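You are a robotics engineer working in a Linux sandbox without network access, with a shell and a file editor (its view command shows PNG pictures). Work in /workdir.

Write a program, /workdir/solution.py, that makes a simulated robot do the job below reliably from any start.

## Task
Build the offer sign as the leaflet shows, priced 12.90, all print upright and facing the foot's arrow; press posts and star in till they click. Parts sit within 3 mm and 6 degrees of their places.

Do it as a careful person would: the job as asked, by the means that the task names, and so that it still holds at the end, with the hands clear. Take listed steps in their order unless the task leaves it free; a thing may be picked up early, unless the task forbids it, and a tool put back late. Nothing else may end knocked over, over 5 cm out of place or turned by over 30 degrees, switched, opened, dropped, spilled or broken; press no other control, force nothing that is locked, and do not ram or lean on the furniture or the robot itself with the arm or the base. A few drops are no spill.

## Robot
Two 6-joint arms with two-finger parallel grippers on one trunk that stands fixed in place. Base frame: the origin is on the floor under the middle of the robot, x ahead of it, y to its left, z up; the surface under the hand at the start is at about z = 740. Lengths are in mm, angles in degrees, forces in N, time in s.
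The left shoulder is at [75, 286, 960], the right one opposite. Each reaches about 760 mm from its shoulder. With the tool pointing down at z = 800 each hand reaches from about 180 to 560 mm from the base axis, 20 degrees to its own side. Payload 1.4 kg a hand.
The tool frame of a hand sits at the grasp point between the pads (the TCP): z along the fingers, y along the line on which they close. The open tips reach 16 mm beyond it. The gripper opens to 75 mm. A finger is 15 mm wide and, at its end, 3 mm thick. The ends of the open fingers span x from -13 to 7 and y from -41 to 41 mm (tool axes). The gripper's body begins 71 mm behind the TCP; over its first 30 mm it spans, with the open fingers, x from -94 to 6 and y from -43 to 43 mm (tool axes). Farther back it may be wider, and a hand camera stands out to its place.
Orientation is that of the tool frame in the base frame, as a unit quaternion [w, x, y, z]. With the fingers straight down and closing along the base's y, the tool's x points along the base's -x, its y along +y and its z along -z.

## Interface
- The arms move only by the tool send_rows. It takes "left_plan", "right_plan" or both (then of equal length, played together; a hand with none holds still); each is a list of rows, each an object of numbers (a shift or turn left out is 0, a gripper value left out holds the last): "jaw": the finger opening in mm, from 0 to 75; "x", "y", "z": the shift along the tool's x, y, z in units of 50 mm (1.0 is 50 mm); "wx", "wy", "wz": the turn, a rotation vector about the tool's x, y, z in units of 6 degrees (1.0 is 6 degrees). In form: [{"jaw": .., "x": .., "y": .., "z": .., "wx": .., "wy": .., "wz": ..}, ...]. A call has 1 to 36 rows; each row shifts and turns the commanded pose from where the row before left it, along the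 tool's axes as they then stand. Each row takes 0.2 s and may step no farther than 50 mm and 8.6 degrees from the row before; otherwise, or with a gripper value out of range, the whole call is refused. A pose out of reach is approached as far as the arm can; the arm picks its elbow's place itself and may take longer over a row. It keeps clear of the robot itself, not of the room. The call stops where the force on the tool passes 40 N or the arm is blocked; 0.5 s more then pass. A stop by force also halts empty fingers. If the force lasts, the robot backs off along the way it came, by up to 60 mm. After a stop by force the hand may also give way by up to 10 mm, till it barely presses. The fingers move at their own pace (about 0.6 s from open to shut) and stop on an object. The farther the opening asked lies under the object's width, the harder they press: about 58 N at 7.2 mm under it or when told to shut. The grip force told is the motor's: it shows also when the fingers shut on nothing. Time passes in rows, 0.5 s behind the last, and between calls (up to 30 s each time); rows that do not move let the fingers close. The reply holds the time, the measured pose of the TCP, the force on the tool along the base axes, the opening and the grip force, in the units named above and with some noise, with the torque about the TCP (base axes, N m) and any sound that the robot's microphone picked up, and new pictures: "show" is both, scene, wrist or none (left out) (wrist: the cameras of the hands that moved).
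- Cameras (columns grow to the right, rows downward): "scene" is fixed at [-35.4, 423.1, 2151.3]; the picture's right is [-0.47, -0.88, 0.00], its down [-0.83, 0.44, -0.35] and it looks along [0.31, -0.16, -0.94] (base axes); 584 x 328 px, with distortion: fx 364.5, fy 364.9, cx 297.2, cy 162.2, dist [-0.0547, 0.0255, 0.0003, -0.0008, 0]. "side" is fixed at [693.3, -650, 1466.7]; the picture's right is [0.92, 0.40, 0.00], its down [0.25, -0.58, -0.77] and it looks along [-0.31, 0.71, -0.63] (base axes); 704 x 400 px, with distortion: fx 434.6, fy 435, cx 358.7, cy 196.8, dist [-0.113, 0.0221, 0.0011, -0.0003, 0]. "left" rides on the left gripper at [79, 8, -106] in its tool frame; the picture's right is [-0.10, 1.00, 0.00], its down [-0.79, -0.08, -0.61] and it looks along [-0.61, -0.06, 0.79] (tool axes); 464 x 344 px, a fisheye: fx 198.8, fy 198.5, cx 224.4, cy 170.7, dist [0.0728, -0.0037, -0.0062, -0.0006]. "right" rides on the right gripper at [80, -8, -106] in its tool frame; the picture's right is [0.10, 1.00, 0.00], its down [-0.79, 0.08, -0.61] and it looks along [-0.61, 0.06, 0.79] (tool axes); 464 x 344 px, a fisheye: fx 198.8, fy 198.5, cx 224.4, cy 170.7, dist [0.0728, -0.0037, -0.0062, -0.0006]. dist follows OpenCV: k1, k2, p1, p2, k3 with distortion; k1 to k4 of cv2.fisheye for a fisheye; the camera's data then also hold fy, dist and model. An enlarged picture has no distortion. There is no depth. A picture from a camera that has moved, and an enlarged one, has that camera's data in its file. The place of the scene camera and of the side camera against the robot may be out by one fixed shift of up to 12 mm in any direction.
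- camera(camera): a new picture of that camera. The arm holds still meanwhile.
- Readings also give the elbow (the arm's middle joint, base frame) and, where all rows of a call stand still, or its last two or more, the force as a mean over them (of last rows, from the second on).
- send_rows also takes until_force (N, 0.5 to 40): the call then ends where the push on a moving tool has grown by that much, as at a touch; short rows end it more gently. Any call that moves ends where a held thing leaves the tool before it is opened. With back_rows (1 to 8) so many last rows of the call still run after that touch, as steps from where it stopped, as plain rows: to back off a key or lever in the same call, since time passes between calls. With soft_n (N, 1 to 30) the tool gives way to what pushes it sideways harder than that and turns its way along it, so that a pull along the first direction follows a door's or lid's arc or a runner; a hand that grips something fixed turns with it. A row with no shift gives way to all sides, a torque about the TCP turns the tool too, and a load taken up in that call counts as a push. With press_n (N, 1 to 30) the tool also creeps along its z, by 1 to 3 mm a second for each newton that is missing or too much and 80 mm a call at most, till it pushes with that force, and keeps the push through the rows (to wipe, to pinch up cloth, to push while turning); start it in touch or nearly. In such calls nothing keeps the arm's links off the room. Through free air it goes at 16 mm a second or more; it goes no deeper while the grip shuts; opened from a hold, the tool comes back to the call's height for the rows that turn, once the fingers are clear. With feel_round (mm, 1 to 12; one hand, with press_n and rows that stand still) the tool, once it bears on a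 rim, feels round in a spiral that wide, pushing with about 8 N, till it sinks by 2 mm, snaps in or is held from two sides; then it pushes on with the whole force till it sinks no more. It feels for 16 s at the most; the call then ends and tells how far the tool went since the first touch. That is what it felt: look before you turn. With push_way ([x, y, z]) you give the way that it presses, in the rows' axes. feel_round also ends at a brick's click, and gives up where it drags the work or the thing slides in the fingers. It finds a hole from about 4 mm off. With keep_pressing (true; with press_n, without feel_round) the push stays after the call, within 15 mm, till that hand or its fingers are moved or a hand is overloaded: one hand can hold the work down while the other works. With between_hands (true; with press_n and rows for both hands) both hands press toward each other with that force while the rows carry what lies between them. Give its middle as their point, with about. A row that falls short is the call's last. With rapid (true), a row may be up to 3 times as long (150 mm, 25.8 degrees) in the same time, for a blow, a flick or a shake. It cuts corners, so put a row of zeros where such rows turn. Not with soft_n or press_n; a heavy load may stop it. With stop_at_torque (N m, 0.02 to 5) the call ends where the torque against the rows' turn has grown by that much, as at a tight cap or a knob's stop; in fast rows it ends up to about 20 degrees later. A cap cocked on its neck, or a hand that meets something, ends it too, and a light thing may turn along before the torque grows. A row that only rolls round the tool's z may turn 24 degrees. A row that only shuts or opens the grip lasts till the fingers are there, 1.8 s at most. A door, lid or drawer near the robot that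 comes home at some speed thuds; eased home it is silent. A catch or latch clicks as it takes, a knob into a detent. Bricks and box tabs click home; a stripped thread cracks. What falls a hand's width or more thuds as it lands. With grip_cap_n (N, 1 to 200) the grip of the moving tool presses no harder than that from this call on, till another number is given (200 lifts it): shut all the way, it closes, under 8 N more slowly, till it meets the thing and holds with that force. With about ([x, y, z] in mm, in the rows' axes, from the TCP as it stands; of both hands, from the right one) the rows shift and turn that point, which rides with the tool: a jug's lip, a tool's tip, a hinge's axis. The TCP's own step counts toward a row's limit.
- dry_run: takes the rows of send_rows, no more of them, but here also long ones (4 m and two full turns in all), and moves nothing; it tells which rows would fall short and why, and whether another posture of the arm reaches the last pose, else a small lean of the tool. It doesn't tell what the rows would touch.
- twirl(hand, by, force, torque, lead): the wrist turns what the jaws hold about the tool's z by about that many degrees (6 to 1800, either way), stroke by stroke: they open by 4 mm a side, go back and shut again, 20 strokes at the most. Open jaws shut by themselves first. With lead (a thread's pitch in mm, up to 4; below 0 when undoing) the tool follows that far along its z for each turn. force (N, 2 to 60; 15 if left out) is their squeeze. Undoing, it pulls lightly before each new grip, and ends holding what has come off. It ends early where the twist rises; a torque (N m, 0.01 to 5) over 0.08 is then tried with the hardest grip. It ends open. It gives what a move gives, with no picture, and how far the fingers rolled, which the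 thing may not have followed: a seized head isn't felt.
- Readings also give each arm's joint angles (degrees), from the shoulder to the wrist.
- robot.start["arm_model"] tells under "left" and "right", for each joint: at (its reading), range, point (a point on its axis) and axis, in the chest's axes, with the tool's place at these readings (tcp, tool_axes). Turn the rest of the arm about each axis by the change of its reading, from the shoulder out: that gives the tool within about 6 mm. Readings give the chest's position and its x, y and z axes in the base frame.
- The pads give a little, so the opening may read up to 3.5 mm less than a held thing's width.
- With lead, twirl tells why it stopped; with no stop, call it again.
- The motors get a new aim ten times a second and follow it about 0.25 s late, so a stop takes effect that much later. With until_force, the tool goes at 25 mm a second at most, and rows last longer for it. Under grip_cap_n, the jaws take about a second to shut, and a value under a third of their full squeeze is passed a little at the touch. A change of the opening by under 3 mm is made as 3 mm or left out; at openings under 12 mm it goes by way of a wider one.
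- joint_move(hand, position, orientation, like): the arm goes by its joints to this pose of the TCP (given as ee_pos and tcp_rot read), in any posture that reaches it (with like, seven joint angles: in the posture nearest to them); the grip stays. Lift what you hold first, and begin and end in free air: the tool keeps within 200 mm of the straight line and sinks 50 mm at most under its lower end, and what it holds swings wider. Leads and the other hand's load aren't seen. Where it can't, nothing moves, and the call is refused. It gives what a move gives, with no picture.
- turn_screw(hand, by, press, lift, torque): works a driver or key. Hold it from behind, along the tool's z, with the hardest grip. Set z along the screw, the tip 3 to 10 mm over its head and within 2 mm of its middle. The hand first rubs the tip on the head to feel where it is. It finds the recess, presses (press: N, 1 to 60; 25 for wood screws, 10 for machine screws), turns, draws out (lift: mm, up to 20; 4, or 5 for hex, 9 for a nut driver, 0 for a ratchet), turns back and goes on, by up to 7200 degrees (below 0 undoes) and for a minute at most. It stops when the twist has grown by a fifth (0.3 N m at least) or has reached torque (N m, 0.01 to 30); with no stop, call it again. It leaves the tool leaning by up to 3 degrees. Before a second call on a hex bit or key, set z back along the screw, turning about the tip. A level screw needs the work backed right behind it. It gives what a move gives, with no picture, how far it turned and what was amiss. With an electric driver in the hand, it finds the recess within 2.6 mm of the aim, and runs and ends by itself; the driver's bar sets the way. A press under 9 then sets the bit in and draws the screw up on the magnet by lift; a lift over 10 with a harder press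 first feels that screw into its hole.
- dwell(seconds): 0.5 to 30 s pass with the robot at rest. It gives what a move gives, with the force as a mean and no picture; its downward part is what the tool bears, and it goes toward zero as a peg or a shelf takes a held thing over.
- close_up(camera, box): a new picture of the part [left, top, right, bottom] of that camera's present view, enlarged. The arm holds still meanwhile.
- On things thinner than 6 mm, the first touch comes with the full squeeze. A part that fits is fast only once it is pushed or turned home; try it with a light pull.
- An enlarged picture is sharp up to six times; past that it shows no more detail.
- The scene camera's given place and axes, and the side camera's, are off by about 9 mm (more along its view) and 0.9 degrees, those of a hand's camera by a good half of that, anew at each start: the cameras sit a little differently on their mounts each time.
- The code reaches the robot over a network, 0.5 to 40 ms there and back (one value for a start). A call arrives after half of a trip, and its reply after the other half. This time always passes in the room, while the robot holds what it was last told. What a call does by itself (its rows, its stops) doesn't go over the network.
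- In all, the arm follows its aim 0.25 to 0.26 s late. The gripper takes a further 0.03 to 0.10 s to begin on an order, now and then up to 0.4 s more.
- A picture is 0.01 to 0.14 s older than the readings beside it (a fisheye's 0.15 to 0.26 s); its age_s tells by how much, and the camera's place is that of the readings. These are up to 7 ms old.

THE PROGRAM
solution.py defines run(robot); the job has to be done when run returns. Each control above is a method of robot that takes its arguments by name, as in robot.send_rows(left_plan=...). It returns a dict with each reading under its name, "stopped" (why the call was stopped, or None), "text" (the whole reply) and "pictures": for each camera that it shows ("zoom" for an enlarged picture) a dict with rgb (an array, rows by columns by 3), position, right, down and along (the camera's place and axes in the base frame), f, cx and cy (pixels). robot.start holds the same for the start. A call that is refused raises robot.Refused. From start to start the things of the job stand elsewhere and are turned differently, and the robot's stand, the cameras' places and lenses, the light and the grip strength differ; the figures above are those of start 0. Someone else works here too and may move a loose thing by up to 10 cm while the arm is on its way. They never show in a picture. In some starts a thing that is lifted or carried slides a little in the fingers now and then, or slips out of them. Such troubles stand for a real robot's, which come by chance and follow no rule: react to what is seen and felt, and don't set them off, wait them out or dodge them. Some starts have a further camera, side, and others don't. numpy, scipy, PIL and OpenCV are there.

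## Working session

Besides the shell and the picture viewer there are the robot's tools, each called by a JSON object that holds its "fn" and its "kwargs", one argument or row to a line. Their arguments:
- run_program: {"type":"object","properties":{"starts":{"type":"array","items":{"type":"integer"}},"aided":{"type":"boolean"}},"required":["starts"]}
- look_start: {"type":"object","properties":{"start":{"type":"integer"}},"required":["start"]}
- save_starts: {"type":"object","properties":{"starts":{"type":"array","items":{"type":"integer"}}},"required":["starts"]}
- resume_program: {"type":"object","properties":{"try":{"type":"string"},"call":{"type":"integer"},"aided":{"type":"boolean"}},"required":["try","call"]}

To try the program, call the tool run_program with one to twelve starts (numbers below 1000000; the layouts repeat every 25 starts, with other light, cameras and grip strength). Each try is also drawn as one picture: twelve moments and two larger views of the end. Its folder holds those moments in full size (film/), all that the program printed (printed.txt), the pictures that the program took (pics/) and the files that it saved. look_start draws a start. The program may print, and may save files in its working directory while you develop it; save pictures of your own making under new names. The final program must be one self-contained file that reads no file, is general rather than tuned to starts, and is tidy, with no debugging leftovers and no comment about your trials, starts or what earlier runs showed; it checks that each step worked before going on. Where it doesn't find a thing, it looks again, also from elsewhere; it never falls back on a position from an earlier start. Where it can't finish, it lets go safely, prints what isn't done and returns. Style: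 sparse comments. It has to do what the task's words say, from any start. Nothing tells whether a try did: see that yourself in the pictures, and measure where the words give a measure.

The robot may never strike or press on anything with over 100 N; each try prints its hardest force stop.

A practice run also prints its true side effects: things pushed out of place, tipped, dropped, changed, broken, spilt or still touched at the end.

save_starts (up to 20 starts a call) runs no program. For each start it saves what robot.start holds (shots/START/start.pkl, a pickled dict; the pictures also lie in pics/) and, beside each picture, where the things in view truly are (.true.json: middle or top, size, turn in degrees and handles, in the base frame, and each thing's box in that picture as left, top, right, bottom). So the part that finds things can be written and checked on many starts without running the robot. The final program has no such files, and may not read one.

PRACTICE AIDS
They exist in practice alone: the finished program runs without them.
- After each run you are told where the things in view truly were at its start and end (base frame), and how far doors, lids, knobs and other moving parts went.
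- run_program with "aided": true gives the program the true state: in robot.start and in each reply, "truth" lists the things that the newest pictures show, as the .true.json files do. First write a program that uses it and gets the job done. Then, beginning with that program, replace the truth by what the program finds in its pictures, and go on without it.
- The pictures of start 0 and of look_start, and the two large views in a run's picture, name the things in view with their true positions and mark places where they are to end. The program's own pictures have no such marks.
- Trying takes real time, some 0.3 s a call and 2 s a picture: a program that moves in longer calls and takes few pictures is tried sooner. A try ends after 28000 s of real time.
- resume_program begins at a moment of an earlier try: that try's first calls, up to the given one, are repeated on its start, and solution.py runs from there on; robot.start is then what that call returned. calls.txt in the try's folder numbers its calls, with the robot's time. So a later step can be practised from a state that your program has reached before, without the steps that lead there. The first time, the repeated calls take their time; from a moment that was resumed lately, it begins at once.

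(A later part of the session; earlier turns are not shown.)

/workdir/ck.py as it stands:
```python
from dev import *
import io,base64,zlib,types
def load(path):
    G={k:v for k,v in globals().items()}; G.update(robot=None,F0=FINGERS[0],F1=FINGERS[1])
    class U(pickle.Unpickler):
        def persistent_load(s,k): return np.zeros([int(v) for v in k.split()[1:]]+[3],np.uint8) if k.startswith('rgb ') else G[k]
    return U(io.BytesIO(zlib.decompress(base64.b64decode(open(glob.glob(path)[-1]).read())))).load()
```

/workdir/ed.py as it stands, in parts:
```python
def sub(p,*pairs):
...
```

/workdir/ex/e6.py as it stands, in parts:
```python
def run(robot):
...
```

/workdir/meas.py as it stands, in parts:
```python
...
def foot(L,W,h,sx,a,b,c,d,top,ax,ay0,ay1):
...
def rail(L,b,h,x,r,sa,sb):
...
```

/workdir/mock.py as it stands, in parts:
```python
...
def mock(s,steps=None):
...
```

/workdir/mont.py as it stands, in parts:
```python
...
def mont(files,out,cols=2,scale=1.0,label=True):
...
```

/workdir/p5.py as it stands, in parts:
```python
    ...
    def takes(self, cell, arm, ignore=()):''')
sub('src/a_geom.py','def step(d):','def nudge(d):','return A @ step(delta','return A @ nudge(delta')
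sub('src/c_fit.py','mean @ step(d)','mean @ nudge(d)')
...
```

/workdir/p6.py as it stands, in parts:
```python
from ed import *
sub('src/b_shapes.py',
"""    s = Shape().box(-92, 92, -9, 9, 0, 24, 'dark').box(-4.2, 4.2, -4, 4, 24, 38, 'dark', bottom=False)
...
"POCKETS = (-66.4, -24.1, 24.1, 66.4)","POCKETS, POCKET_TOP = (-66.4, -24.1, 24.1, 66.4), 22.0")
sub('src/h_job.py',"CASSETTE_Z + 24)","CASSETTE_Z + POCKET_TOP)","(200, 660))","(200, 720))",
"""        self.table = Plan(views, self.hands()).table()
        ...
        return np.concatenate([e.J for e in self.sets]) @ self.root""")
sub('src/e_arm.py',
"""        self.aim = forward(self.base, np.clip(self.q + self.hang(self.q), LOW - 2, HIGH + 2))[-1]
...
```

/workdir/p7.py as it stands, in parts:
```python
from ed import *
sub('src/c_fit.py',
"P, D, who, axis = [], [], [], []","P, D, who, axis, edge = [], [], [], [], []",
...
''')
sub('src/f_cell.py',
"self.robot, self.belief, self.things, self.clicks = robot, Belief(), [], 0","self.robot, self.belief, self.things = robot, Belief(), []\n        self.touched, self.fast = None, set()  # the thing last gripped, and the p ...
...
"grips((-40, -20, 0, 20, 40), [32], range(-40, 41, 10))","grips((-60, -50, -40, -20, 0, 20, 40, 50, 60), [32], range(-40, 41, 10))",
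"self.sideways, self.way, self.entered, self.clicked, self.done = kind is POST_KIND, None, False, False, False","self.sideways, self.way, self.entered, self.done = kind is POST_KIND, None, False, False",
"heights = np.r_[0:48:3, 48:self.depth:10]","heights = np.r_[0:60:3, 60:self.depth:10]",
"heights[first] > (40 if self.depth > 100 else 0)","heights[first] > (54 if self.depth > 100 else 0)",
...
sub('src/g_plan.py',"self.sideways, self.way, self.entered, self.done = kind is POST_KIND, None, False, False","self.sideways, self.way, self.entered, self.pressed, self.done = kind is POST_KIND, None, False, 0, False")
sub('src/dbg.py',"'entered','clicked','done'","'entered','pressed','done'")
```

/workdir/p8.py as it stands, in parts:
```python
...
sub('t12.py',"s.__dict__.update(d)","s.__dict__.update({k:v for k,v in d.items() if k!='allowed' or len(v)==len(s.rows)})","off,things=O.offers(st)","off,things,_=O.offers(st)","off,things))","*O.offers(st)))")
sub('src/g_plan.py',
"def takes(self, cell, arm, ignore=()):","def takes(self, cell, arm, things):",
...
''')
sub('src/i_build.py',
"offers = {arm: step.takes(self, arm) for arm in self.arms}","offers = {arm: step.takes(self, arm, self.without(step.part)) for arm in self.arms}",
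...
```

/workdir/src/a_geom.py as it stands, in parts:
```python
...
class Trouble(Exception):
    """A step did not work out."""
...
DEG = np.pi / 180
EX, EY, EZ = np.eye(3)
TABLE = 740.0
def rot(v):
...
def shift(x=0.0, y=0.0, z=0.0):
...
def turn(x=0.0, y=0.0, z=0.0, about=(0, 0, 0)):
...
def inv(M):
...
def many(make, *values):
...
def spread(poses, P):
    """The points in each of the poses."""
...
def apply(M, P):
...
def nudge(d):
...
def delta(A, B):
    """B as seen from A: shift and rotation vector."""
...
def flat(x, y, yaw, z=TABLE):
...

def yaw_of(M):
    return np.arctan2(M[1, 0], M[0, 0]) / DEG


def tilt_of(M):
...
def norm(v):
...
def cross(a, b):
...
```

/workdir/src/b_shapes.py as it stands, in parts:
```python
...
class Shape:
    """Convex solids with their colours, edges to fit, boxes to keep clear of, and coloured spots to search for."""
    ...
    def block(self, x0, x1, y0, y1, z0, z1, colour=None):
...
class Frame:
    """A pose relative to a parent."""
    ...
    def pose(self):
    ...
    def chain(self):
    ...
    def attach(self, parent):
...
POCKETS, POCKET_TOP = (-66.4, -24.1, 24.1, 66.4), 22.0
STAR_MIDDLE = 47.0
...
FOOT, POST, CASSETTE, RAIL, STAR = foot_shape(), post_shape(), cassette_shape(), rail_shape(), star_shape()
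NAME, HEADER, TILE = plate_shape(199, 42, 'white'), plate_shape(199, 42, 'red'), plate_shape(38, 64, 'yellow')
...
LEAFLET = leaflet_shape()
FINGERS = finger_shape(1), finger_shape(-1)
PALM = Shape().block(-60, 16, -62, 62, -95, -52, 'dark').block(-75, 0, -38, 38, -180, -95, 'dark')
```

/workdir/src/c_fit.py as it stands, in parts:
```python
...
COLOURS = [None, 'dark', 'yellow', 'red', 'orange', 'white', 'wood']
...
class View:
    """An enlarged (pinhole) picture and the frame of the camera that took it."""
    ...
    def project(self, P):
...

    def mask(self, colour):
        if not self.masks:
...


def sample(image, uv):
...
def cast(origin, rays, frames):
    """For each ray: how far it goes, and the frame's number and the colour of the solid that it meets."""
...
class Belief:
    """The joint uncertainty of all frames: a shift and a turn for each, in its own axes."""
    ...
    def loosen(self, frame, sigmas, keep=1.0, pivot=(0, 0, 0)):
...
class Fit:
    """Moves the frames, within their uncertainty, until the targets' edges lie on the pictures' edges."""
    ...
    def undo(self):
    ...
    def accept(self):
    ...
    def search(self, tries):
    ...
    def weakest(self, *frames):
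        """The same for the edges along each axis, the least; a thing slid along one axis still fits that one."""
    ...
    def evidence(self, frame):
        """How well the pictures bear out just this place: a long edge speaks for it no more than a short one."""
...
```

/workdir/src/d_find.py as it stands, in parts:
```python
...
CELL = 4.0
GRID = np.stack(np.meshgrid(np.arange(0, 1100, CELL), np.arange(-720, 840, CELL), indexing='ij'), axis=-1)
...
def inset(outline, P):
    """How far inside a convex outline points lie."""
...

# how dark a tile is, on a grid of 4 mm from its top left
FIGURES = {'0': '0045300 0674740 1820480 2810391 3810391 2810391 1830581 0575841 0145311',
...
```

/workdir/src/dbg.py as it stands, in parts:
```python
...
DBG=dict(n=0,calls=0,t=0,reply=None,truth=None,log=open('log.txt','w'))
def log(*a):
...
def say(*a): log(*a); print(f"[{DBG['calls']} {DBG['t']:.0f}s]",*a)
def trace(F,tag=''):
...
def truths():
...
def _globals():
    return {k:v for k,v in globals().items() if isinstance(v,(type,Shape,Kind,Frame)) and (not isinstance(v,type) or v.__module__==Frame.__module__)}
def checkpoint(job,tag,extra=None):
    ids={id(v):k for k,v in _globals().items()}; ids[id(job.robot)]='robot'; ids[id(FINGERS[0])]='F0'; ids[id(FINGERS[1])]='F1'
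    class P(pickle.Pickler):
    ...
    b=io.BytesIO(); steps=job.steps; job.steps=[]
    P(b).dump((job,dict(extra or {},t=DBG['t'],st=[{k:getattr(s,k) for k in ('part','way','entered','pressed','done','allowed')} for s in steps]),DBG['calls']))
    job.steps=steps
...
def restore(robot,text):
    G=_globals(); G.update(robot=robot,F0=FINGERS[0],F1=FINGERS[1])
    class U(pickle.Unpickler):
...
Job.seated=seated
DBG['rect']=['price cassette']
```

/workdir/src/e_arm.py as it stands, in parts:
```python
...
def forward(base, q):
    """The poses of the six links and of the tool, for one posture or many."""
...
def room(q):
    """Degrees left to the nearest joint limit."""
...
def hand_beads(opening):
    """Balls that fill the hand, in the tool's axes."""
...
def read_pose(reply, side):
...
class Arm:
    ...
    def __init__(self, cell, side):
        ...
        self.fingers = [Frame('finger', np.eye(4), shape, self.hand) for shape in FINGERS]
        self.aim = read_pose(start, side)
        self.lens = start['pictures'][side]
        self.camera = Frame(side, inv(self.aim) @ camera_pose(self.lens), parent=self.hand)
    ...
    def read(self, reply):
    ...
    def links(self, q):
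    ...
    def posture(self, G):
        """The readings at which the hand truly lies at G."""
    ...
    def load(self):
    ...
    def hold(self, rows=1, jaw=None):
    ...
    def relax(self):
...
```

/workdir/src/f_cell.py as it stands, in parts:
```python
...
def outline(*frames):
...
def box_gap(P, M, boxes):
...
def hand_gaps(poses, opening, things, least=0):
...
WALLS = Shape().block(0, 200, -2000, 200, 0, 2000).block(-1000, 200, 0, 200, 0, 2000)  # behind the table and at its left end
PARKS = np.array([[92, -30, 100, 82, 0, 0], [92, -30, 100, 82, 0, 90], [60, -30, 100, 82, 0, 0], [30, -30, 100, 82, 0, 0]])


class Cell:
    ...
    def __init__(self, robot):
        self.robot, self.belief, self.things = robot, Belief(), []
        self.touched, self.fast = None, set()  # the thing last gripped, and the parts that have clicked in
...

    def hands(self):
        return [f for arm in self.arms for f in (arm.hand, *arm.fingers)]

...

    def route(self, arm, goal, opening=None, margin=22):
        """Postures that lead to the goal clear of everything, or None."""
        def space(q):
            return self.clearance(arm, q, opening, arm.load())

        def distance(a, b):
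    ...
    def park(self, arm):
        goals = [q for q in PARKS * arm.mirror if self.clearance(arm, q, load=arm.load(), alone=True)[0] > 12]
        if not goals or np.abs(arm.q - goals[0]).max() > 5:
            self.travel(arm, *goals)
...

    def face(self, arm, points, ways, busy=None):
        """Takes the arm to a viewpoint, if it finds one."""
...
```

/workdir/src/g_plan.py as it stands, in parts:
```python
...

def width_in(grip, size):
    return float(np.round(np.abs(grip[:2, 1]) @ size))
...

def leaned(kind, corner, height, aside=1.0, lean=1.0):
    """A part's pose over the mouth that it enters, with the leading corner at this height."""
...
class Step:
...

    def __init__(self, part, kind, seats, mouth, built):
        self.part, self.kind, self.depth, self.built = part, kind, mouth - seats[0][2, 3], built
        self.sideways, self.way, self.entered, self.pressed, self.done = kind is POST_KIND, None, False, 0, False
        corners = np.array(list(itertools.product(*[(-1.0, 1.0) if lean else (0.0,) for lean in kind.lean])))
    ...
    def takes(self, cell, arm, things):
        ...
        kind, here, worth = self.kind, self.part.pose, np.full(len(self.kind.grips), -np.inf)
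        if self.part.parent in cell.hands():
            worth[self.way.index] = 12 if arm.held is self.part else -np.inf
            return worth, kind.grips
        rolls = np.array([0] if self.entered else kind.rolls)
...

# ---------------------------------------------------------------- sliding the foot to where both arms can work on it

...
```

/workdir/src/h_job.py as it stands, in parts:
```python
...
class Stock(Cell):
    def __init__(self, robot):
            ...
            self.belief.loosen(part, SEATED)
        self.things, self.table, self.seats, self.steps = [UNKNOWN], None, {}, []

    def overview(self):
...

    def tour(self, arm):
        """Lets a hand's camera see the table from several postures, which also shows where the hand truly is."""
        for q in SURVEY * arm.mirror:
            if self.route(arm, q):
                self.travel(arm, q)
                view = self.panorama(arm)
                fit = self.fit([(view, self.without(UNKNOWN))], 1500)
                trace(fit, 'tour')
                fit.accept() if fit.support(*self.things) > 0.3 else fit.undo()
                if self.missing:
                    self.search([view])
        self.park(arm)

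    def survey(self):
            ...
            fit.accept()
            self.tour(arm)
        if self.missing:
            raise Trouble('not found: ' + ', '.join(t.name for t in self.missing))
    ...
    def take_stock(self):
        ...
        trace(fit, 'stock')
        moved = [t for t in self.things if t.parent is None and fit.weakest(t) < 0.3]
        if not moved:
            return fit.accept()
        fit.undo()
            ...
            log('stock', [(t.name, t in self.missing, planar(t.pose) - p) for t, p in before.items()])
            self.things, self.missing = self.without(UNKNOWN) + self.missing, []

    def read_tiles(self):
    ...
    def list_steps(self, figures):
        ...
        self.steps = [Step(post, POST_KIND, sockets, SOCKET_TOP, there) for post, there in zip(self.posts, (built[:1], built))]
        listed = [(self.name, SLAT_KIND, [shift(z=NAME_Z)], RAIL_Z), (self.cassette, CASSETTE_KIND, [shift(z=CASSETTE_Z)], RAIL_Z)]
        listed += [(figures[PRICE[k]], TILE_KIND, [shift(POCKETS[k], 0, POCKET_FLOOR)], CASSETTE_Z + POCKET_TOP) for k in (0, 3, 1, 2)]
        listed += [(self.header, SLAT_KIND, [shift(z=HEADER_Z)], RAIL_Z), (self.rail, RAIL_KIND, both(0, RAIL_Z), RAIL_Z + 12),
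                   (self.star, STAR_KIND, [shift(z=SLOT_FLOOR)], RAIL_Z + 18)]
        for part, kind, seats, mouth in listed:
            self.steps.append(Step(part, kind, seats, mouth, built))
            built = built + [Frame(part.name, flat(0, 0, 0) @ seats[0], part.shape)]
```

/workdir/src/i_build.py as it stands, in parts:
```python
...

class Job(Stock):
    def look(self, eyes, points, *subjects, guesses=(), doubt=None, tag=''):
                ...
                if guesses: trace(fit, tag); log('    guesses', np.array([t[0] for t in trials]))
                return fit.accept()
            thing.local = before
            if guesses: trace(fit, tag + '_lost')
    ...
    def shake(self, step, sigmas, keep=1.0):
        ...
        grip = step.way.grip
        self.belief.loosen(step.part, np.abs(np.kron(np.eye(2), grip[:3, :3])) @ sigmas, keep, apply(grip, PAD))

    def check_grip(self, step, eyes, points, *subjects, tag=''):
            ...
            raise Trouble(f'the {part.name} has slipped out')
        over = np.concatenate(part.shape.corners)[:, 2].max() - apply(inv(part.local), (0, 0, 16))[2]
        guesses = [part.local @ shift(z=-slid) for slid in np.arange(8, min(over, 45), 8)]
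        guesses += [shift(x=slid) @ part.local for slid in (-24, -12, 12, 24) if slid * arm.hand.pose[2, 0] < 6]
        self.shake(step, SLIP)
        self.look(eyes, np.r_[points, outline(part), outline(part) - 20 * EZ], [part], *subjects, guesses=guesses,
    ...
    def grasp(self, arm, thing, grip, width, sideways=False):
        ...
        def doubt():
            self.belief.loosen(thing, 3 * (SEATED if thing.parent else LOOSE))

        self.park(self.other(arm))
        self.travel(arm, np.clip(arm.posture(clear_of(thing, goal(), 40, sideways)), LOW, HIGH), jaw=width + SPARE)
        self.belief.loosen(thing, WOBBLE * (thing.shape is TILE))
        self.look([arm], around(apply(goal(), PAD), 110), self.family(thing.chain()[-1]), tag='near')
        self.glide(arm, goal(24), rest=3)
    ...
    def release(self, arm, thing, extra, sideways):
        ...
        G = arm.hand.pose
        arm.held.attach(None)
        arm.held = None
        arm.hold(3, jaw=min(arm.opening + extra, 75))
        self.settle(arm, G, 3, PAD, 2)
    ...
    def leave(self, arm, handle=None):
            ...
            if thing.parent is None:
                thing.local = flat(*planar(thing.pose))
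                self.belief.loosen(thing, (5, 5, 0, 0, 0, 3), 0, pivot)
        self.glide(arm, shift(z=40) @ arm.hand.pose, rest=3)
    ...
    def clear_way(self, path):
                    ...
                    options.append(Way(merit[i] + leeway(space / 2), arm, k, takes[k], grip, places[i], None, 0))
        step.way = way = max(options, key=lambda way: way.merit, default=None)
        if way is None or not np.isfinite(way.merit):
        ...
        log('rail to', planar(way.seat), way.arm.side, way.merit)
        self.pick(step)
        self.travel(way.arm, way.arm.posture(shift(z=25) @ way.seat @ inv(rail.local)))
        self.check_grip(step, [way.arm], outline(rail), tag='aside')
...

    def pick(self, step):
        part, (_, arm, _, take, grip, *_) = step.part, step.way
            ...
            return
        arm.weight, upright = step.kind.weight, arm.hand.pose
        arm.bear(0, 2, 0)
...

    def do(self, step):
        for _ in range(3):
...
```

```bash
cd /workdir && cp -r src src_037 && ls runs/037_start6/film | tail -4 && for r in runs/037*; do echo "$r regrips $(grep -c '==' $r/log.txt) hovers $(grep -c 'hover 6' $r/log.txt) glide-miss $(grep -c 'glide miss' $r/log.txt)"; grep -E 'in hand' $r/log.txt | sed 's/.*in hand//' | tr -d '[]' | awk '{d=sqrt($1*$1+$3*$3); if (d>6) printf "[%s %s %s] ",$1,$3,$5} END {print ""}'; done; sed -n '/== top rail/,$p' runs/037_start12/log.txt | cut -c1-200 | head -30
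```

```text
08_752s.png
09_880s.png
10_1036s.png
11_1199s.png
runs/037_start1 regrips 13 hovers 14 glide-miss 2

runs/037_start10 regrips 12 hovers 11 glide-miss 2

runs/037_start12 regrips 11 hovers 13 glide-miss 4
[1.4 -24.3 -0.5] [0.7 -26. -0.2] [0.6 -26.6 -0.2] [0.4 -26.6 -0.1] 
runs/037_start2 regrips 13 hovers 19 glide-miss 1

runs/037_start5 regrips 13 hovers 20 glide-miss 0

runs/037_start6 regrips 13 hovers 16 glide-miss 0

runs/037_start7 regrips 14 hovers 16 glide-miss 1

runs/037_start9 regrips 13 hovers 13 glide-miss 2
[-0.4 -9.7 0.3] [-0.3 -8.1 0.2] [-0.3 -9.7 0.2] 
[590 998s] == top rail left m24 x0 z12 yaw-0 p20 r0 s0 [0. 0.]
[595 1014s]   fit#132 near d2.4 leaf 50/50 slatb 57/55 top  73/73
[597 1016s]   fit#133 close d3.0 top  69/69
[603 1022s] grasp miss [-0.4 -0.1  0.3 -0.1 -0.2  0.1]
[604 1023s] shut 21.6 [ 0.5 -0.8  0.6  0.   0.1  0.1]
[606 1027s] lifted 21.6
[607 1027s]   fit#134 held d1.6 leaf 40/40 slatb 63/56 top  70/65
[607 1027s]     guesses [ 12.3   6.7 -11.7  -0.4  -5.5]
[607 1027s] in hand [ 0.5  0.1  0.6  0.1 -0.3  0.2]
[609 1031s]    ! send_rows stopped in row 9 (left hand): the held thing left the tool; the commanded pose is now the measured one []
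[609 1031s] TROUBLE the left arm was stopped: stopped in row 9 (left hand): the held thing left the tool; the commanded pose is now the measured one
[612 1034s]  if not st.done: checkpoint(j,'step%d'%k,dict(figs=j.figures)); j.persist(j.do,st)
                                                                   ~~~~~~~~~^^^^^^^^^
  File "solution.py", line 2101, in persist
    self.retreat(arm)
    ~~~~~~~~~~~~^^^^^
  File "solution.py", line 2087, in retreat
    raise Dropped(f'the {arm.held.name} was dropped')
<run_path>.Dropped: the top rail was dropped
```

View /workdir/runs/037_start6/film.png

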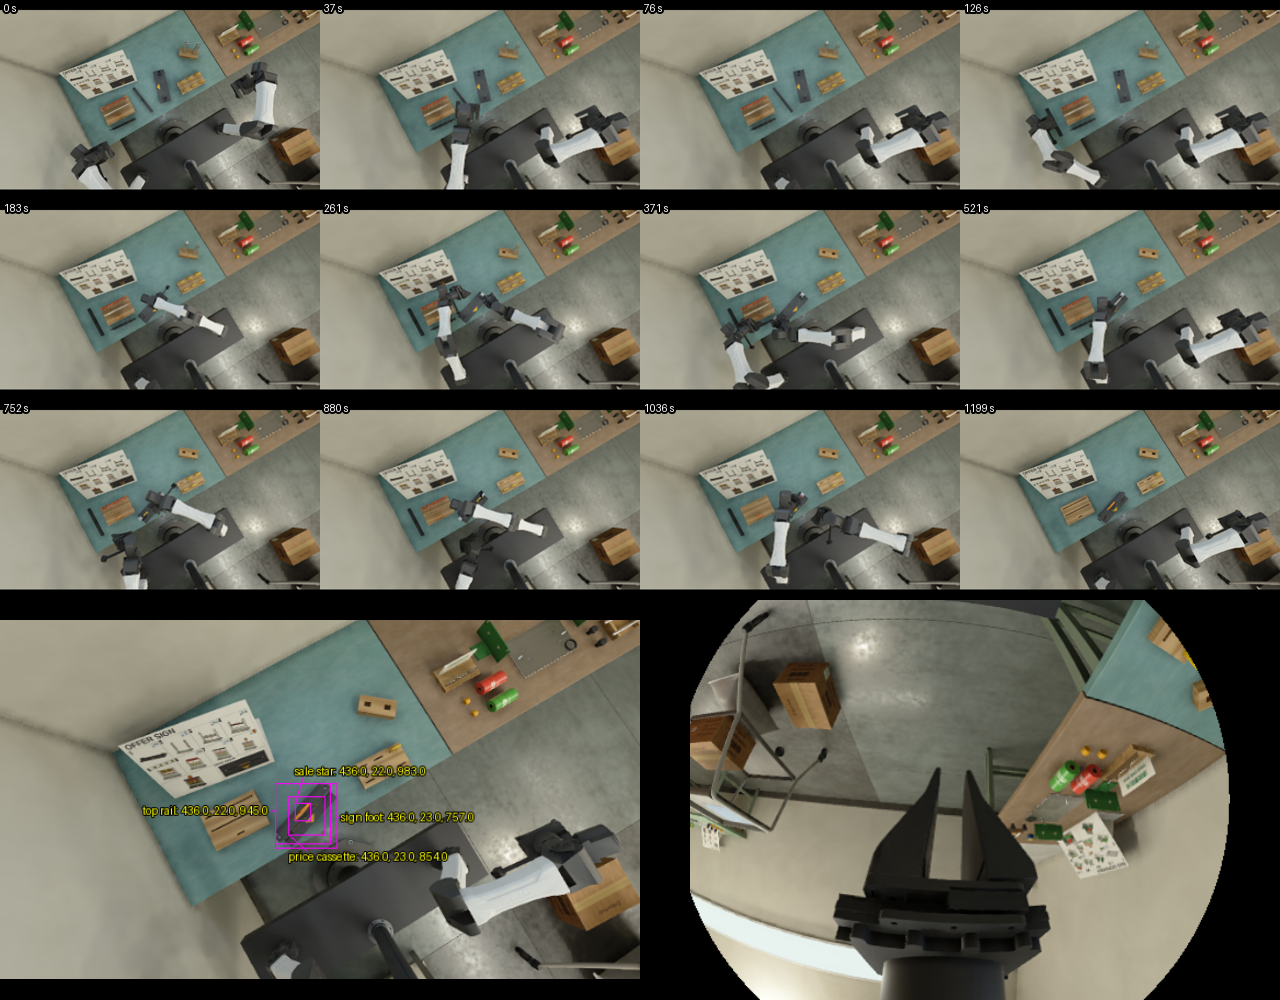

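```bash
cd /workdir
ls runs/036_start3 runs/036_start3/film | head -40 | tr '\n' ' '; ls runs/037_start12/pics | tail -3; python3 - <<'E'
import cv2,glob,numpy as np
a=cv2.imread('/workdir/runs/036_start3/film.png')[600:,:]; b=cv2.imread('/workdir/runs/037_start12/film.png')[600:,:]
cv2.imwrite('/workdir/v/m.png',np.vstack([a,b]))
E
```

```text
runs/036_start3: calls.txt ck_0042_survey.b64 ck_0066_step0.b64 ck_0147_step1.b64 film film.png log.txt o_001_search_scene.jpg o_002_search_scene.jpg o_003_search_scene.jpg o_004_mount_left.jpg o_005_tour_left.jpg o_006_tour_left.jpg o_007_tour_left.jpg o_008_tour_left.jpg o_009_mount_right.jpg o_010_tour_right.jpg o_011_tour_right.jpg o_012_tour_right.jpg o_013_tour_right.jpg o_014_tiles_right.jpg o_015_stock_scene.jpg o_016_stock_scene.jpg o_017_stock_scene.jpg o_018_near_left.jpg o_019_close_left.jpg o_020_left_left.jpg o_021_near_right.jpg o_022_close_right.jpg o_023_held_right.jpg o_024_hover_right.jpg o_025_hover_left.jpg o_026_mouth_right.jpg o_027_mouth_left.jpg o_028_mouth_right.jpg o_029_mouth_left.jpg o_030_seated_right.jpg o_031_seated_left.jpg o_032_near_left.jpg 651_zoom.png
661_zoom.json
661_zoom.png
```

View /workdir/v/m.png

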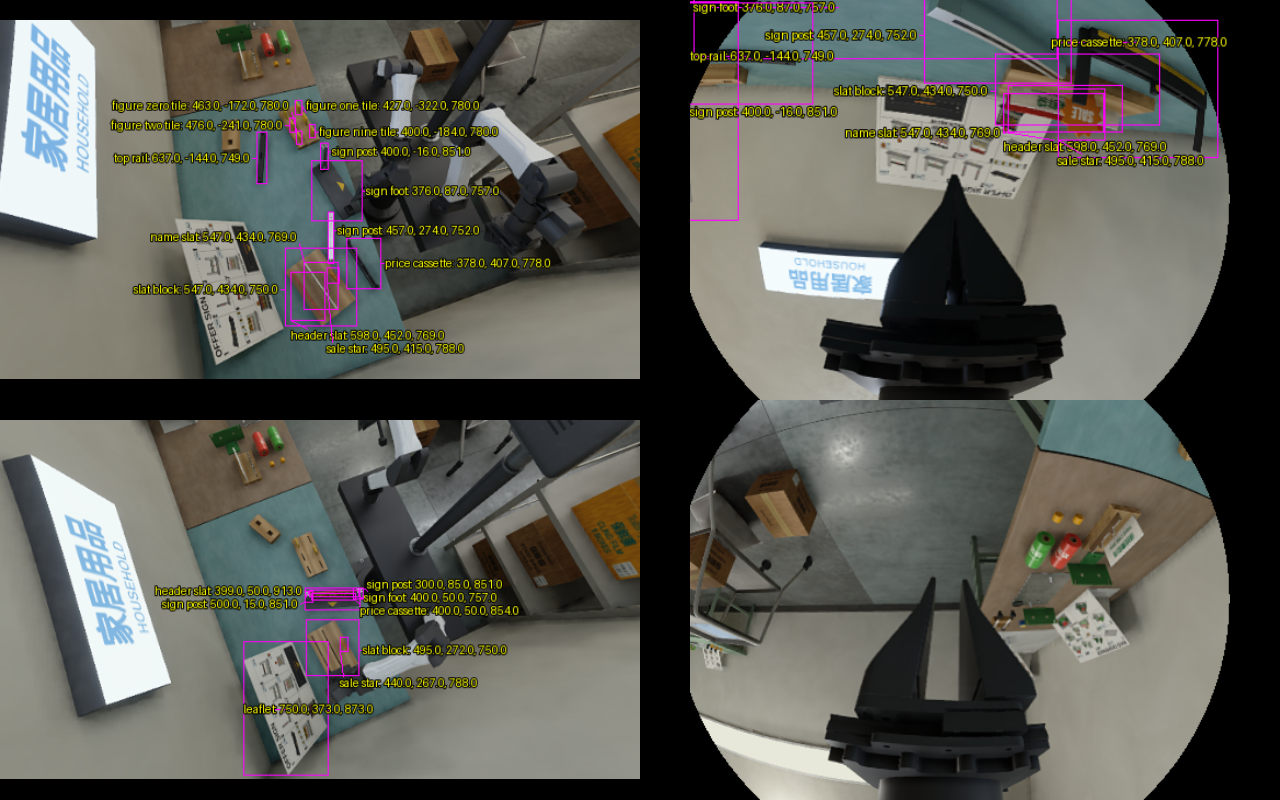

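```bash
cd /workdir && python3 - <<'E'
import glob,os,re
fs=[]
for s in (1,2,5,6,7,9,10,12):
    d=f'runs/037_start{s}'; L=open(d+'/log.txt').read()
    i=L.index('== header slat'); n=int(re.search(r'fit#(\d+) seated',L[i:]).group(1))
    o=sorted(glob.glob(d+'/o_*')); f=[x for x in o if int(x.split('o_')[1][:3])==n+1 and 'seated' in x] or [x for x in o if int(x.split('o_')[1][:3])==n]
    fs.append(f[0])
os.system('python3 mont.py v/m.png 4 0.57 '+' '.join(fs))
E
```

```text
(no output)
```

View /workdir/v/m.png

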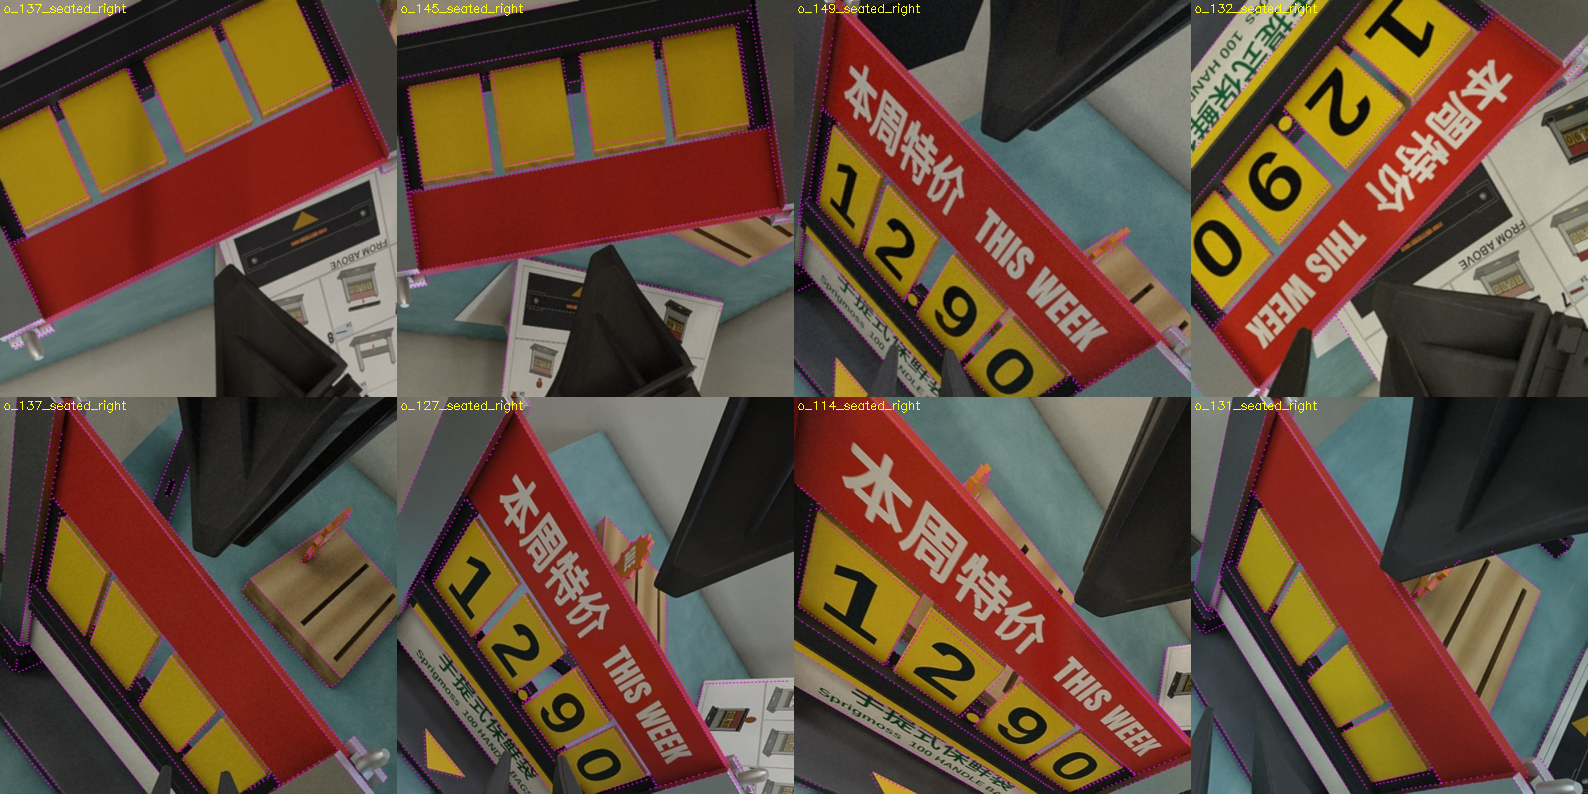

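```bash
cd /workdir && cat > t14.py <<'E'
from t12 import *
import re
def lastviews(d,ck):
    n=int(re.search(r'ck_(\d+)',ck).group(1)); j=job(d+'/'+os.path.basename(ck)[:-4])
    calls=[l for l in open('runs/'+d+'/calls.txt')]
    k=sum('close_up' in l for l in calls[:n+OFF]); fs=sorted(glob.glob('runs/'+d+'/pics/*_zoom.json'))
    out=[]
    for f in fs[k-2:k]:
        p=json.load(open(f)); p['rgb']=cv2.imread(f[:-4]+'png')[:,:,::-1]
        arm=min(j.arms,key=lambda a:norm(a.camera.pose[:3,3]-p['position']))
        if norm(arm.camera.pose[:3,3]-p['position'])<45: out.append(View(p,arm.camera))
    return j,out
print(open('runs/037_start6/calls.txt').read()[:200]); OFF=0
ims={}
for s in (5,6,9,10,1,7):
  for k,name in ((3,'name'),(4,'cassette'),(9,'header'),(10,'rail')):
    d=f'037_start{s}'; j,V=lastviews(d,glob.glob(f'runs/{d}/ck_*step{k}.b64')[0]); part=getattr(j,name)
    for v in V:
        M=part.pose; e=apply(inv(M),v.camera.pose[:3,3])
        if name=='rail': x,y=np.meshgrid(np.arange(-100,100,.5),np.arange(21,-21,-.5)); P=np.dstack([x,y,0*x+18])
        elif e[1]<-40: x,z=np.meshgrid(np.arange(-100,100,.5),np.arange(42,0,-.5)); P=np.dstack([x,0*x-(9 if name=='cassette' else 2.5),z])
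        else: continue
        ims.setdefault(name,[]).append(sample(v.rgb,v.project(apply(M,P))[0]))
pickle.dump(ims,open('v/faces.pkl','wb'))
cols=[np.vstack((L+[0*L[0]]*6)[:6]) for L in ims.values()]
cv2.imwrite('v/m.png',np.hstack(cols)[:,:,::-1])
E
python3 t14.py
```

```text
1 0.8 s joint_move
2 5.8 s send_rows
3 6.5 s joint_move
4 11.0 s send_rows
5 11.0 s close_up
6 11.0 s close_up
7 11.0 s close_up
8 14.0 s close_up
9 14.8 s joint_move
10 20.2 s send_rows
11 20.2 s clo
```

View /workdir/v/m.png

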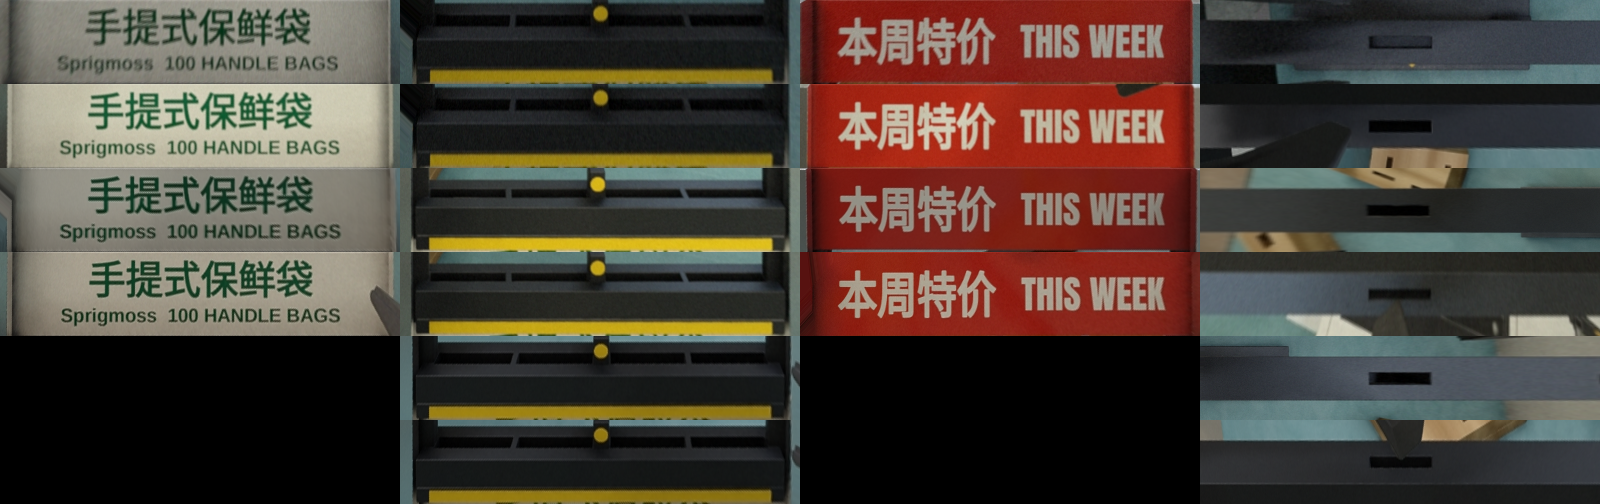

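```bash
cd /workdir && cat > t15.py <<'E'
import pickle,numpy as np,cv2
I=pickle.load(open('v/faces.pkl','rb'))
def dark(im): return -(60*np.log(im.astype(np.float32)+25)).mean(2)
def grid(im,x0,z0,c,nx,nz):
    d=dark(im)[int((42-z0)*2):,int((x0+100)*2):][:nz*c*2,:nx*c*2]; return d.reshape(nz,2*c,nx,2*c).mean((1,3))
for n,a in (('name',(-70,39,5,28,7)),('header',(-70,36,5,28,6)),('cassette',(-42,21,7,12,3)),('rail',(-27,30,3,18,6))):
    G=np.array([grid(im,*a) for im in I[n]]); N=(G-G.mean((1,2))[:,None,None])/G.std((1,2))[:,None,None]; T=N.mean(0); T=np.rint((T-T.min())/np.ptp(T)*9).astype(int)
    print(n,' '.join(''.join(map(str,r)) for r in T)); print([round(np.corrcoef(T.ravel(),g.ravel())[0,1],2) for g in G],[round(np.corrcoef(T.ravel(),grid(im[::-1,::-1],*a).ravel())[0,1],2) for im in I[n]],[round(float(np.ptp(g))) for g in G])
E
python3 t15.py | sed 's/np.float64//g'
```

```text
name 0003430344003314324231334000 0003632665347364437573555100 0013633675155044928673676000 0001502664353644434241534100 1110000000000000000000000011 4334343332144434444424344334 3433423222133222223222222323
[(0.96), (0.99), (0.98), (0.98)] [(-0.12), (-0.11), (-0.07), (-0.08)] [46, 52, 56, 55]
header 9977786868787888888899999999 5621140316333888334344844334 2720131212023599441124911232 2622241114333899441131910332 5532153617233899664454944534 9888687868687999999889999999
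[(0.99), (0.99), (0.99), (0.99)] [(0.68), (0.65), (0.63), (0.67)] [57, 60, 55, 55]
cassette 999999999999 888888888888 001000000000
[(1.0), (1.0), (1.0), (1.0), (0.99), (0.99), (1.0), (1.0)] [(0.59), (0.6), (0.86), (0.85), (0.73), (0.73), (0.9), (0.9)] [53, 53, 51, 51, 52, 52, 50, 50]
rail 111111111111111110 100011111111111000 100288887678872000 100299998999992000 000011111111110000 000000111100000000
[(0.84), (0.98), (0.96), (0.88), (0.97), (0.98), (0.95), (0.95), (0.97), (0.93), (0.91), (0.92)] [(0.72), (0.95), (0.94), (0.88), (0.96), (0.96), (0.96), (0.89), (0.97), (0.9), (0.92), (0.86)] [47, 58, 56, 55, 84, 45, 67, 62, 52, 66, 66, 38]
```

```bash
cd /workdir && cat > p9.py <<'E'
from ed import *
sub('src/b_shapes.py',"PALM = Shape().block(-60, 16, -62, 62, -95, -52, 'dark').block(-75, 0, -38, 38, -180, -95, 'dark')\n",
"""PALM = Shape().block(-60, 16, -62, 62, -95, -52, 'dark').block(-75, 0, -38, 38, -180, -95, 'dark')
LIMBS = (Shape().block(-45, 45, -45, 45, -45, 305), Shape().block(-100, -5, -42, 42, -20, 285),
         Shape().block(-88, 45, -42, 42, -15, 112))
""")
sub('src/a_geom.py',"def yaw_of(M):",'''def in_axes(R, sigmas):
    """Uncertainties along and about one frame's axes, restated for those in which that frame's turn is R."""
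    return np.abs(np.kron(np.eye(2), R[:3, :3])) @ sigmas


def yaw_of(M):''')
sub('src/c_fit.py',"    def mask(self, colour):",'''    def freeze(self):
        """Keeps the camera's pose, as the arm is going to move on."""
        self.camera = Frame(self.camera.name, self.camera.pose)
        return self

    def mask(self, colour):''')
between('src/d_find.py','# how dark a tile is',None,'''class Print:
    """How dark a face is, on a grid from its top left corner."""

    def __init__(self, corner, cell, rows):
        self.corner, self.cell, self.grid = corner, cell, np.array([[int(c) for c in row] for row in rows.split()])

    def match(self, view, M, scene=()):
        """How well a view bears out this print on a part at this pose; 1 at best."""
        (rows, columns), cell, face = self.grid.shape, self.cell, M @ self.corner
        x, z = np.meshgrid(np.arange(-1.5, columns * cell + 2), -np.arange(-1.5, rows * cell + 2))
        P, eye = apply(face, np.dstack([x, 0 * x, z])), view.camera.pose[:3, 3]
        middles = P[2 + cell // 2:-2:cell, 2 + cell // 2:-2:cell].reshape(-1, 3)
        length = np.linalg.norm(middles - eye, axis=1)
        rays = (middles - eye) / length[:, None]
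        seen = (rays @ face[:3, 1] > 0.3) & view.inside(view.project(middles)[0]) & (cast(eye, rays, scene)[0] > length - 2)
        dark = -sample(view.tone, view.project(P)[0]).mean(2)
        patches = np.array([dark[i:i + rows * cell, j:j + columns * cell].reshape(rows, cell, columns, cell).mean((1, 3)).ravel()[seen]
                            for i in range(5) for j in range(5)])
        if seen.mean() < 0.7 or np.ptp(patches, axis=1).min() < 8:
            return 0.0
        return float(np.corrcoef(self.grid.ravel()[seen], patches)[0, 1:].max())


FIGURES = {figure: Print(shift(-14, -2.5, 56), 4, rows) for figure, rows in {
    '0': '0045300 0674740 1820480 2810391 3810391 2810391 1830581 0575841 0145311',
    '1': '0026300 0589500 0419500 0008500 0007500 0007500 0007500 1558752 1344442',
    '2': '0145400 0763770 1410380 0000770 0016820 0177100 1771000 3986662 2444442',
    '5': '0455550 0974440 0940000 0856620 1653571 0000273 1310272 1664661 0144310',
    '7': '0554451 0444581 0000560 0003810 0008500 0039200 0068000 1186000 1143100',
    '9': '0156400 1874850 3910490 3810381 1643561 0143361 0210460 1554630 0244200'}.items()}
NAME_PRINT = Print(shift(-70, -2.5, 39), 5, """
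    0003430344003314324231334000 0003632665347364437573555100 0013633675155044928673676000 0001502664353644434241534100
    1110000000000000000000000011 4334343332144434444424344334 3433423222133222223222222323""")
HEADER_PRINT = Print(shift(-70, -2.5, 36), 5, """
    9977786868787888888899999999 5621140316333888334344844334 2720131212023599441124911232
    2622241114333899441131910332 5532153617233899664454944534 9888687868687999999889999999""")
CASSETTE_STRIPE = Print(shift(-42, -9, 21), 7, '999999999999 999999999999 000000000000')
RAIL_SLOT = Print(shift(-27, 9, 18) @ turn(x=-90), 3, '000000000000000000 ' * 2 + '000299999999992000 ' * 2 + '000000000000000000 ' * 2)


def read_figure(view, M):
    """The figure printed on a tile at this pose, or None."""
    match, figure = max((glyph.match(view, M), figure) for figure, glyph in FIGURES.items())
    return figure if match > 0.88 else None


# ---------------------------------------------------------------- finding a part that has fallen, however it lies

def middle_of(shape):
    corners = np.concatenate(shape.corners)
    return (corners.min(0) + corners.max(0)) / 2


@functools.cache
def filling(shape):
    """Points spread evenly through a shape, from its middle."""
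    corners = np.concatenate(shape.corners)
    P = np.random.default_rng(0).uniform(corners.min(0), corners.max(0), (6000, 3))
    P = P[np.any([(P @ planes[:, :3].T + planes[:, 3]).max(1) < -0.6 for planes in shape.planes], axis=0)] - middle_of(shape)
    chosen, distance = [], np.linalg.norm(P, axis=1)
    for _ in range(70):
        chosen.append(P[distance.argmax()])
        distance = np.minimum(distance, np.linalg.norm(P - chosen[-1], axis=1))
    return np.array(chosen)


def laid(shape, M):
    """The nearest pose in which a shape rests on the table on one of its sides."""
    up = M[2, :3] * (np.abs(M[2, :3]) == np.abs(M[2, :3]).max())
    up = M[:3, :3] @ up / norm(up)
    axis = cross(up, EZ)
    M = turn(*axis / (norm(axis) + 1e-9) * np.arccos(min(up[2], 1)) / DEG, about=apply(M, middle_of(shape))) @ M
    return shift(z=TABLE - apply(M, np.concatenate(shape.corners))[:, 2].min()) @ M


class Hull:
    """Where views show something of a shape's colour that the known things do not account for."""

    def __init__(self, shape, things, table):
        self.shape, self.table, self.sights, self.rng = shape, table, [], np.random.default_rng(0)
        self.heights = np.full(GRID.shape[:2], TABLE)
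        for thing in [t for t in things if t.shape is not LEAFLET]:
            local = apply(inv(thing.pose), np.dstack([GRID, np.full(GRID.shape[:2], TABLE)]))[..., :2]
            for middle, half in thing.shape.boxes:
                under = np.all(np.abs(local - middle[:2]) < half[:2] - 0.4, axis=2)
                self.heights[under] = np.maximum(self.heights[under], apply(thing.pose, middle)[2] + half[2])

    def add(self, view, scene):
        """Turns a view into a map from -1 (the part is not there) over 0 (it cannot be told) to 1."""
        colour, eye = self.shape.colours[0], view.camera.pose[:3, 3]
        uv = np.stack(np.meshgrid(*[np.arange(0, n, 2) for n in view.size]), axis=-1)
        rays = view.rays(uv.reshape(-1, 2))
        depth, owner, expected = cast(eye, rays, scene)
        bare = np.isinf(depth) & (inset(self.table, eye + rays * ((TABLE - eye[2]) / np.minimum(rays[:, 2:], -1e-6))) > 4)
        plain = np.array([f.shape not in (LEAFLET, NAME, HEADER, TILE, STAR) for f in scene])[owner] * expected
        behind = {name: (bare if name == 'table' else plain == COLOURS.index(name)).reshape(uv.shape[:2]).astype(np.uint8)
                  for name in ('table', 'wood', 'dark') if name != colour}
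        kernel = np.ones((2 * int(view.f / 400 + 1.5) + 1,) * 2)
        if colour:
            vote = 2 * cv2.morphologyEx(view.mask(colour), cv2.MORPH_CLOSE, kernel)[::2, ::2] - 1
            telling = cv2.erode(sum(behind.values()), kernel)
        else:  # bare metal mirrors whatever is round it
            vote = 1 - 2 * np.max([view.mask(name)[::2, ::2] * cv2.dilate(there, kernel) for name, there in behind.items()], axis=0)
            telling = cv2.erode(sum(behind.values()), kernel)
        far = np.minimum(depth, 1e4) * (rays @ view.camera.pose[:3, 2])
        self.sights.append((view, np.dstack([np.minimum(vote, telling), far.reshape(uv.shape[:2])]).astype(np.float32)))

    def vote(self, P):
        total, weight = 0, 0.4
        for view, maps in self.sights:
            uv, depth = view.project(P)
            vote, far = np.moveaxis(sample(maps, np.clip(uv / 2, -9, 999)), -1, 0)
            share = view.inside(uv) * (depth > 20) * (depth < far + 3) * np.minimum(view.f / np.maximum(depth, 20), 2) ** 0.5
            total, weight = total + share * vote, weight + share
        return total / weight

    def rate(self, poses):
        return self.vote(spread(poses, filling(self.shape) + middle_of(self.shape))).mean(1)

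    def seeds(self):
        """Places, far apart, where the views agree that there is something."""
        grid, under = GRID[::2, ::2], self.heights[::2, ::2]
        votes = np.max([self.vote(np.dstack([grid, under + z])) for z in (3, 12, 22, 40, 70)], axis=0)
        votes, places = cv2.GaussianBlur(np.maximum(votes, -0.1) * (inset(self.table, grid) > 0), (0, 0), 1.5), []
        while len(places) < 4:
            places.append(grid.reshape(-1, 2)[votes.argmax()])
            votes[np.linalg.norm(grid - places[-1], axis=2) < 80] = -1
        return places

    def rest(self, place):
        """The score and pose, resting on whatever is near this place, that the views bear out best."""
        def dropped(R, xy):
            P = np.einsum('nij,kj->nki', R, filling(self.shape)) + np.c_[xy, np.zeros(len(xy))][:, None]
            cells = np.clip(np.rint((P[..., :2] - GRID[0, 0]) / CELL).astype(int), 0, np.array(self.heights.shape) - 1)
            z = (self.heights[cells[..., 0], cells[..., 1]] - P[..., 2]).max(1) + 0.7
            poses = np.tile(np.eye(4), (len(R), 1, 1))
            poses[:, :3, :3], poses[:, :3, 3] = R, np.c_[xy, z]
            return poses, self.rate(poses @ shift(*-middle)) - 0.001 * (z - TABLE)

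        def turns(vectors):
            return Rotation.from_rotvec(vectors * DEG).as_matrix()

        rng, middle, count = self.rng, middle_of(self.shape), 2500
        sides = Rotation.create_group('O').as_matrix()
        tall = np.ptp(filling(self.shape) @ sides[:, 2].T, axis=0)
        R = sides[rng.choice(24, count, p=(1 / tall) / (1 / tall).sum())]
        R = turns(rng.normal(0, 20, (count, 3)) * rng.integers(2, size=(count, 1))) @ turns(rng.uniform(0, 360, (count, 1)) * EZ) @ R
        inside = filling(self.shape)[rng.integers(70, size=count)]
        poses, scores = dropped(R, place + rng.normal(0, 6, (count, 2)) - np.einsum('nij,nj->ni', R, inside)[:, :2])
        for keep in np.geomspace(200, 10, 22).astype(int):
            best = np.argsort(-scores)[:keep]
            parents, size = poses[rng.choice(best, 400)], np.exp(rng.uniform(-1.2, 2.6, (400, 1)))
            change = rng.normal(size=(400, 3)) * size * np.where(rng.random((400, 1)) < 0.6, EZ, 1)
            flips = np.where(rng.random((400, 1, 1)) < 0.2, sides[rng.integers(24, size=400)], np.eye(3))
            more = dropped(turns(change) @ parents[:, :3, :3] @ flips, parents[:, :2, 3] + rng.normal(size=(400, 2)) * size)
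            poses, scores = np.r_[poses[best], more[0]], np.r_[scores[best], more[1]]
        return float(scores.max()), poses[scores.argmax()] @ shift(*-middle)
''')
sub('src/d_find.py',"""            telling = cv2.erode(sum(behind.values()), kernel)
        else:""","        else:","""axis=0)
            telling = cv2.erode(sum(behind.values()), kernel)
        far =""","""axis=0)
        telling = cv2.erode(sum(behind.values()), kernel)
        far =""")
sub('src/e_arm.py',"        self.aim = read_pose(start, side)\n","        self.body = [self.hand, *self.fingers] + [Frame('limb', np.eye(4), *limb) for limb in zip(LIMBS, self.joints[1:])]\n        self.aim = read_pose(start, side)\n")
sub('src/f_cell.py',
"    def hands(self):\n        return [f for arm in self.arms for f in (arm.hand, *arm.fingers)]","    def hands(self):\n        return self.left.body + self.right.body",
"self.robot, self.belief, self.things = robot, Belief(), []","self.robot, self.belief, self.things, self.table = robot, Belief(), [], None",
"""        def space(q):
            return self.clearance(arm, q, opening, arm.load())
""","""        def space(q):
            return np.minimum(self.clearance(arm, q, opening, arm.load()), np.maximum(self.over_table(arm, q) - 50, 12))
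""",
"    def route(self, arm, goal",'''    def over_table(self, arm, q):
        """How far inside the table's edge a load is carried."""
        return inset(self.table, arm.links(q)[-1][..., :3, 3]) if arm.held else np.inf

    def route(self, arm, goal''',
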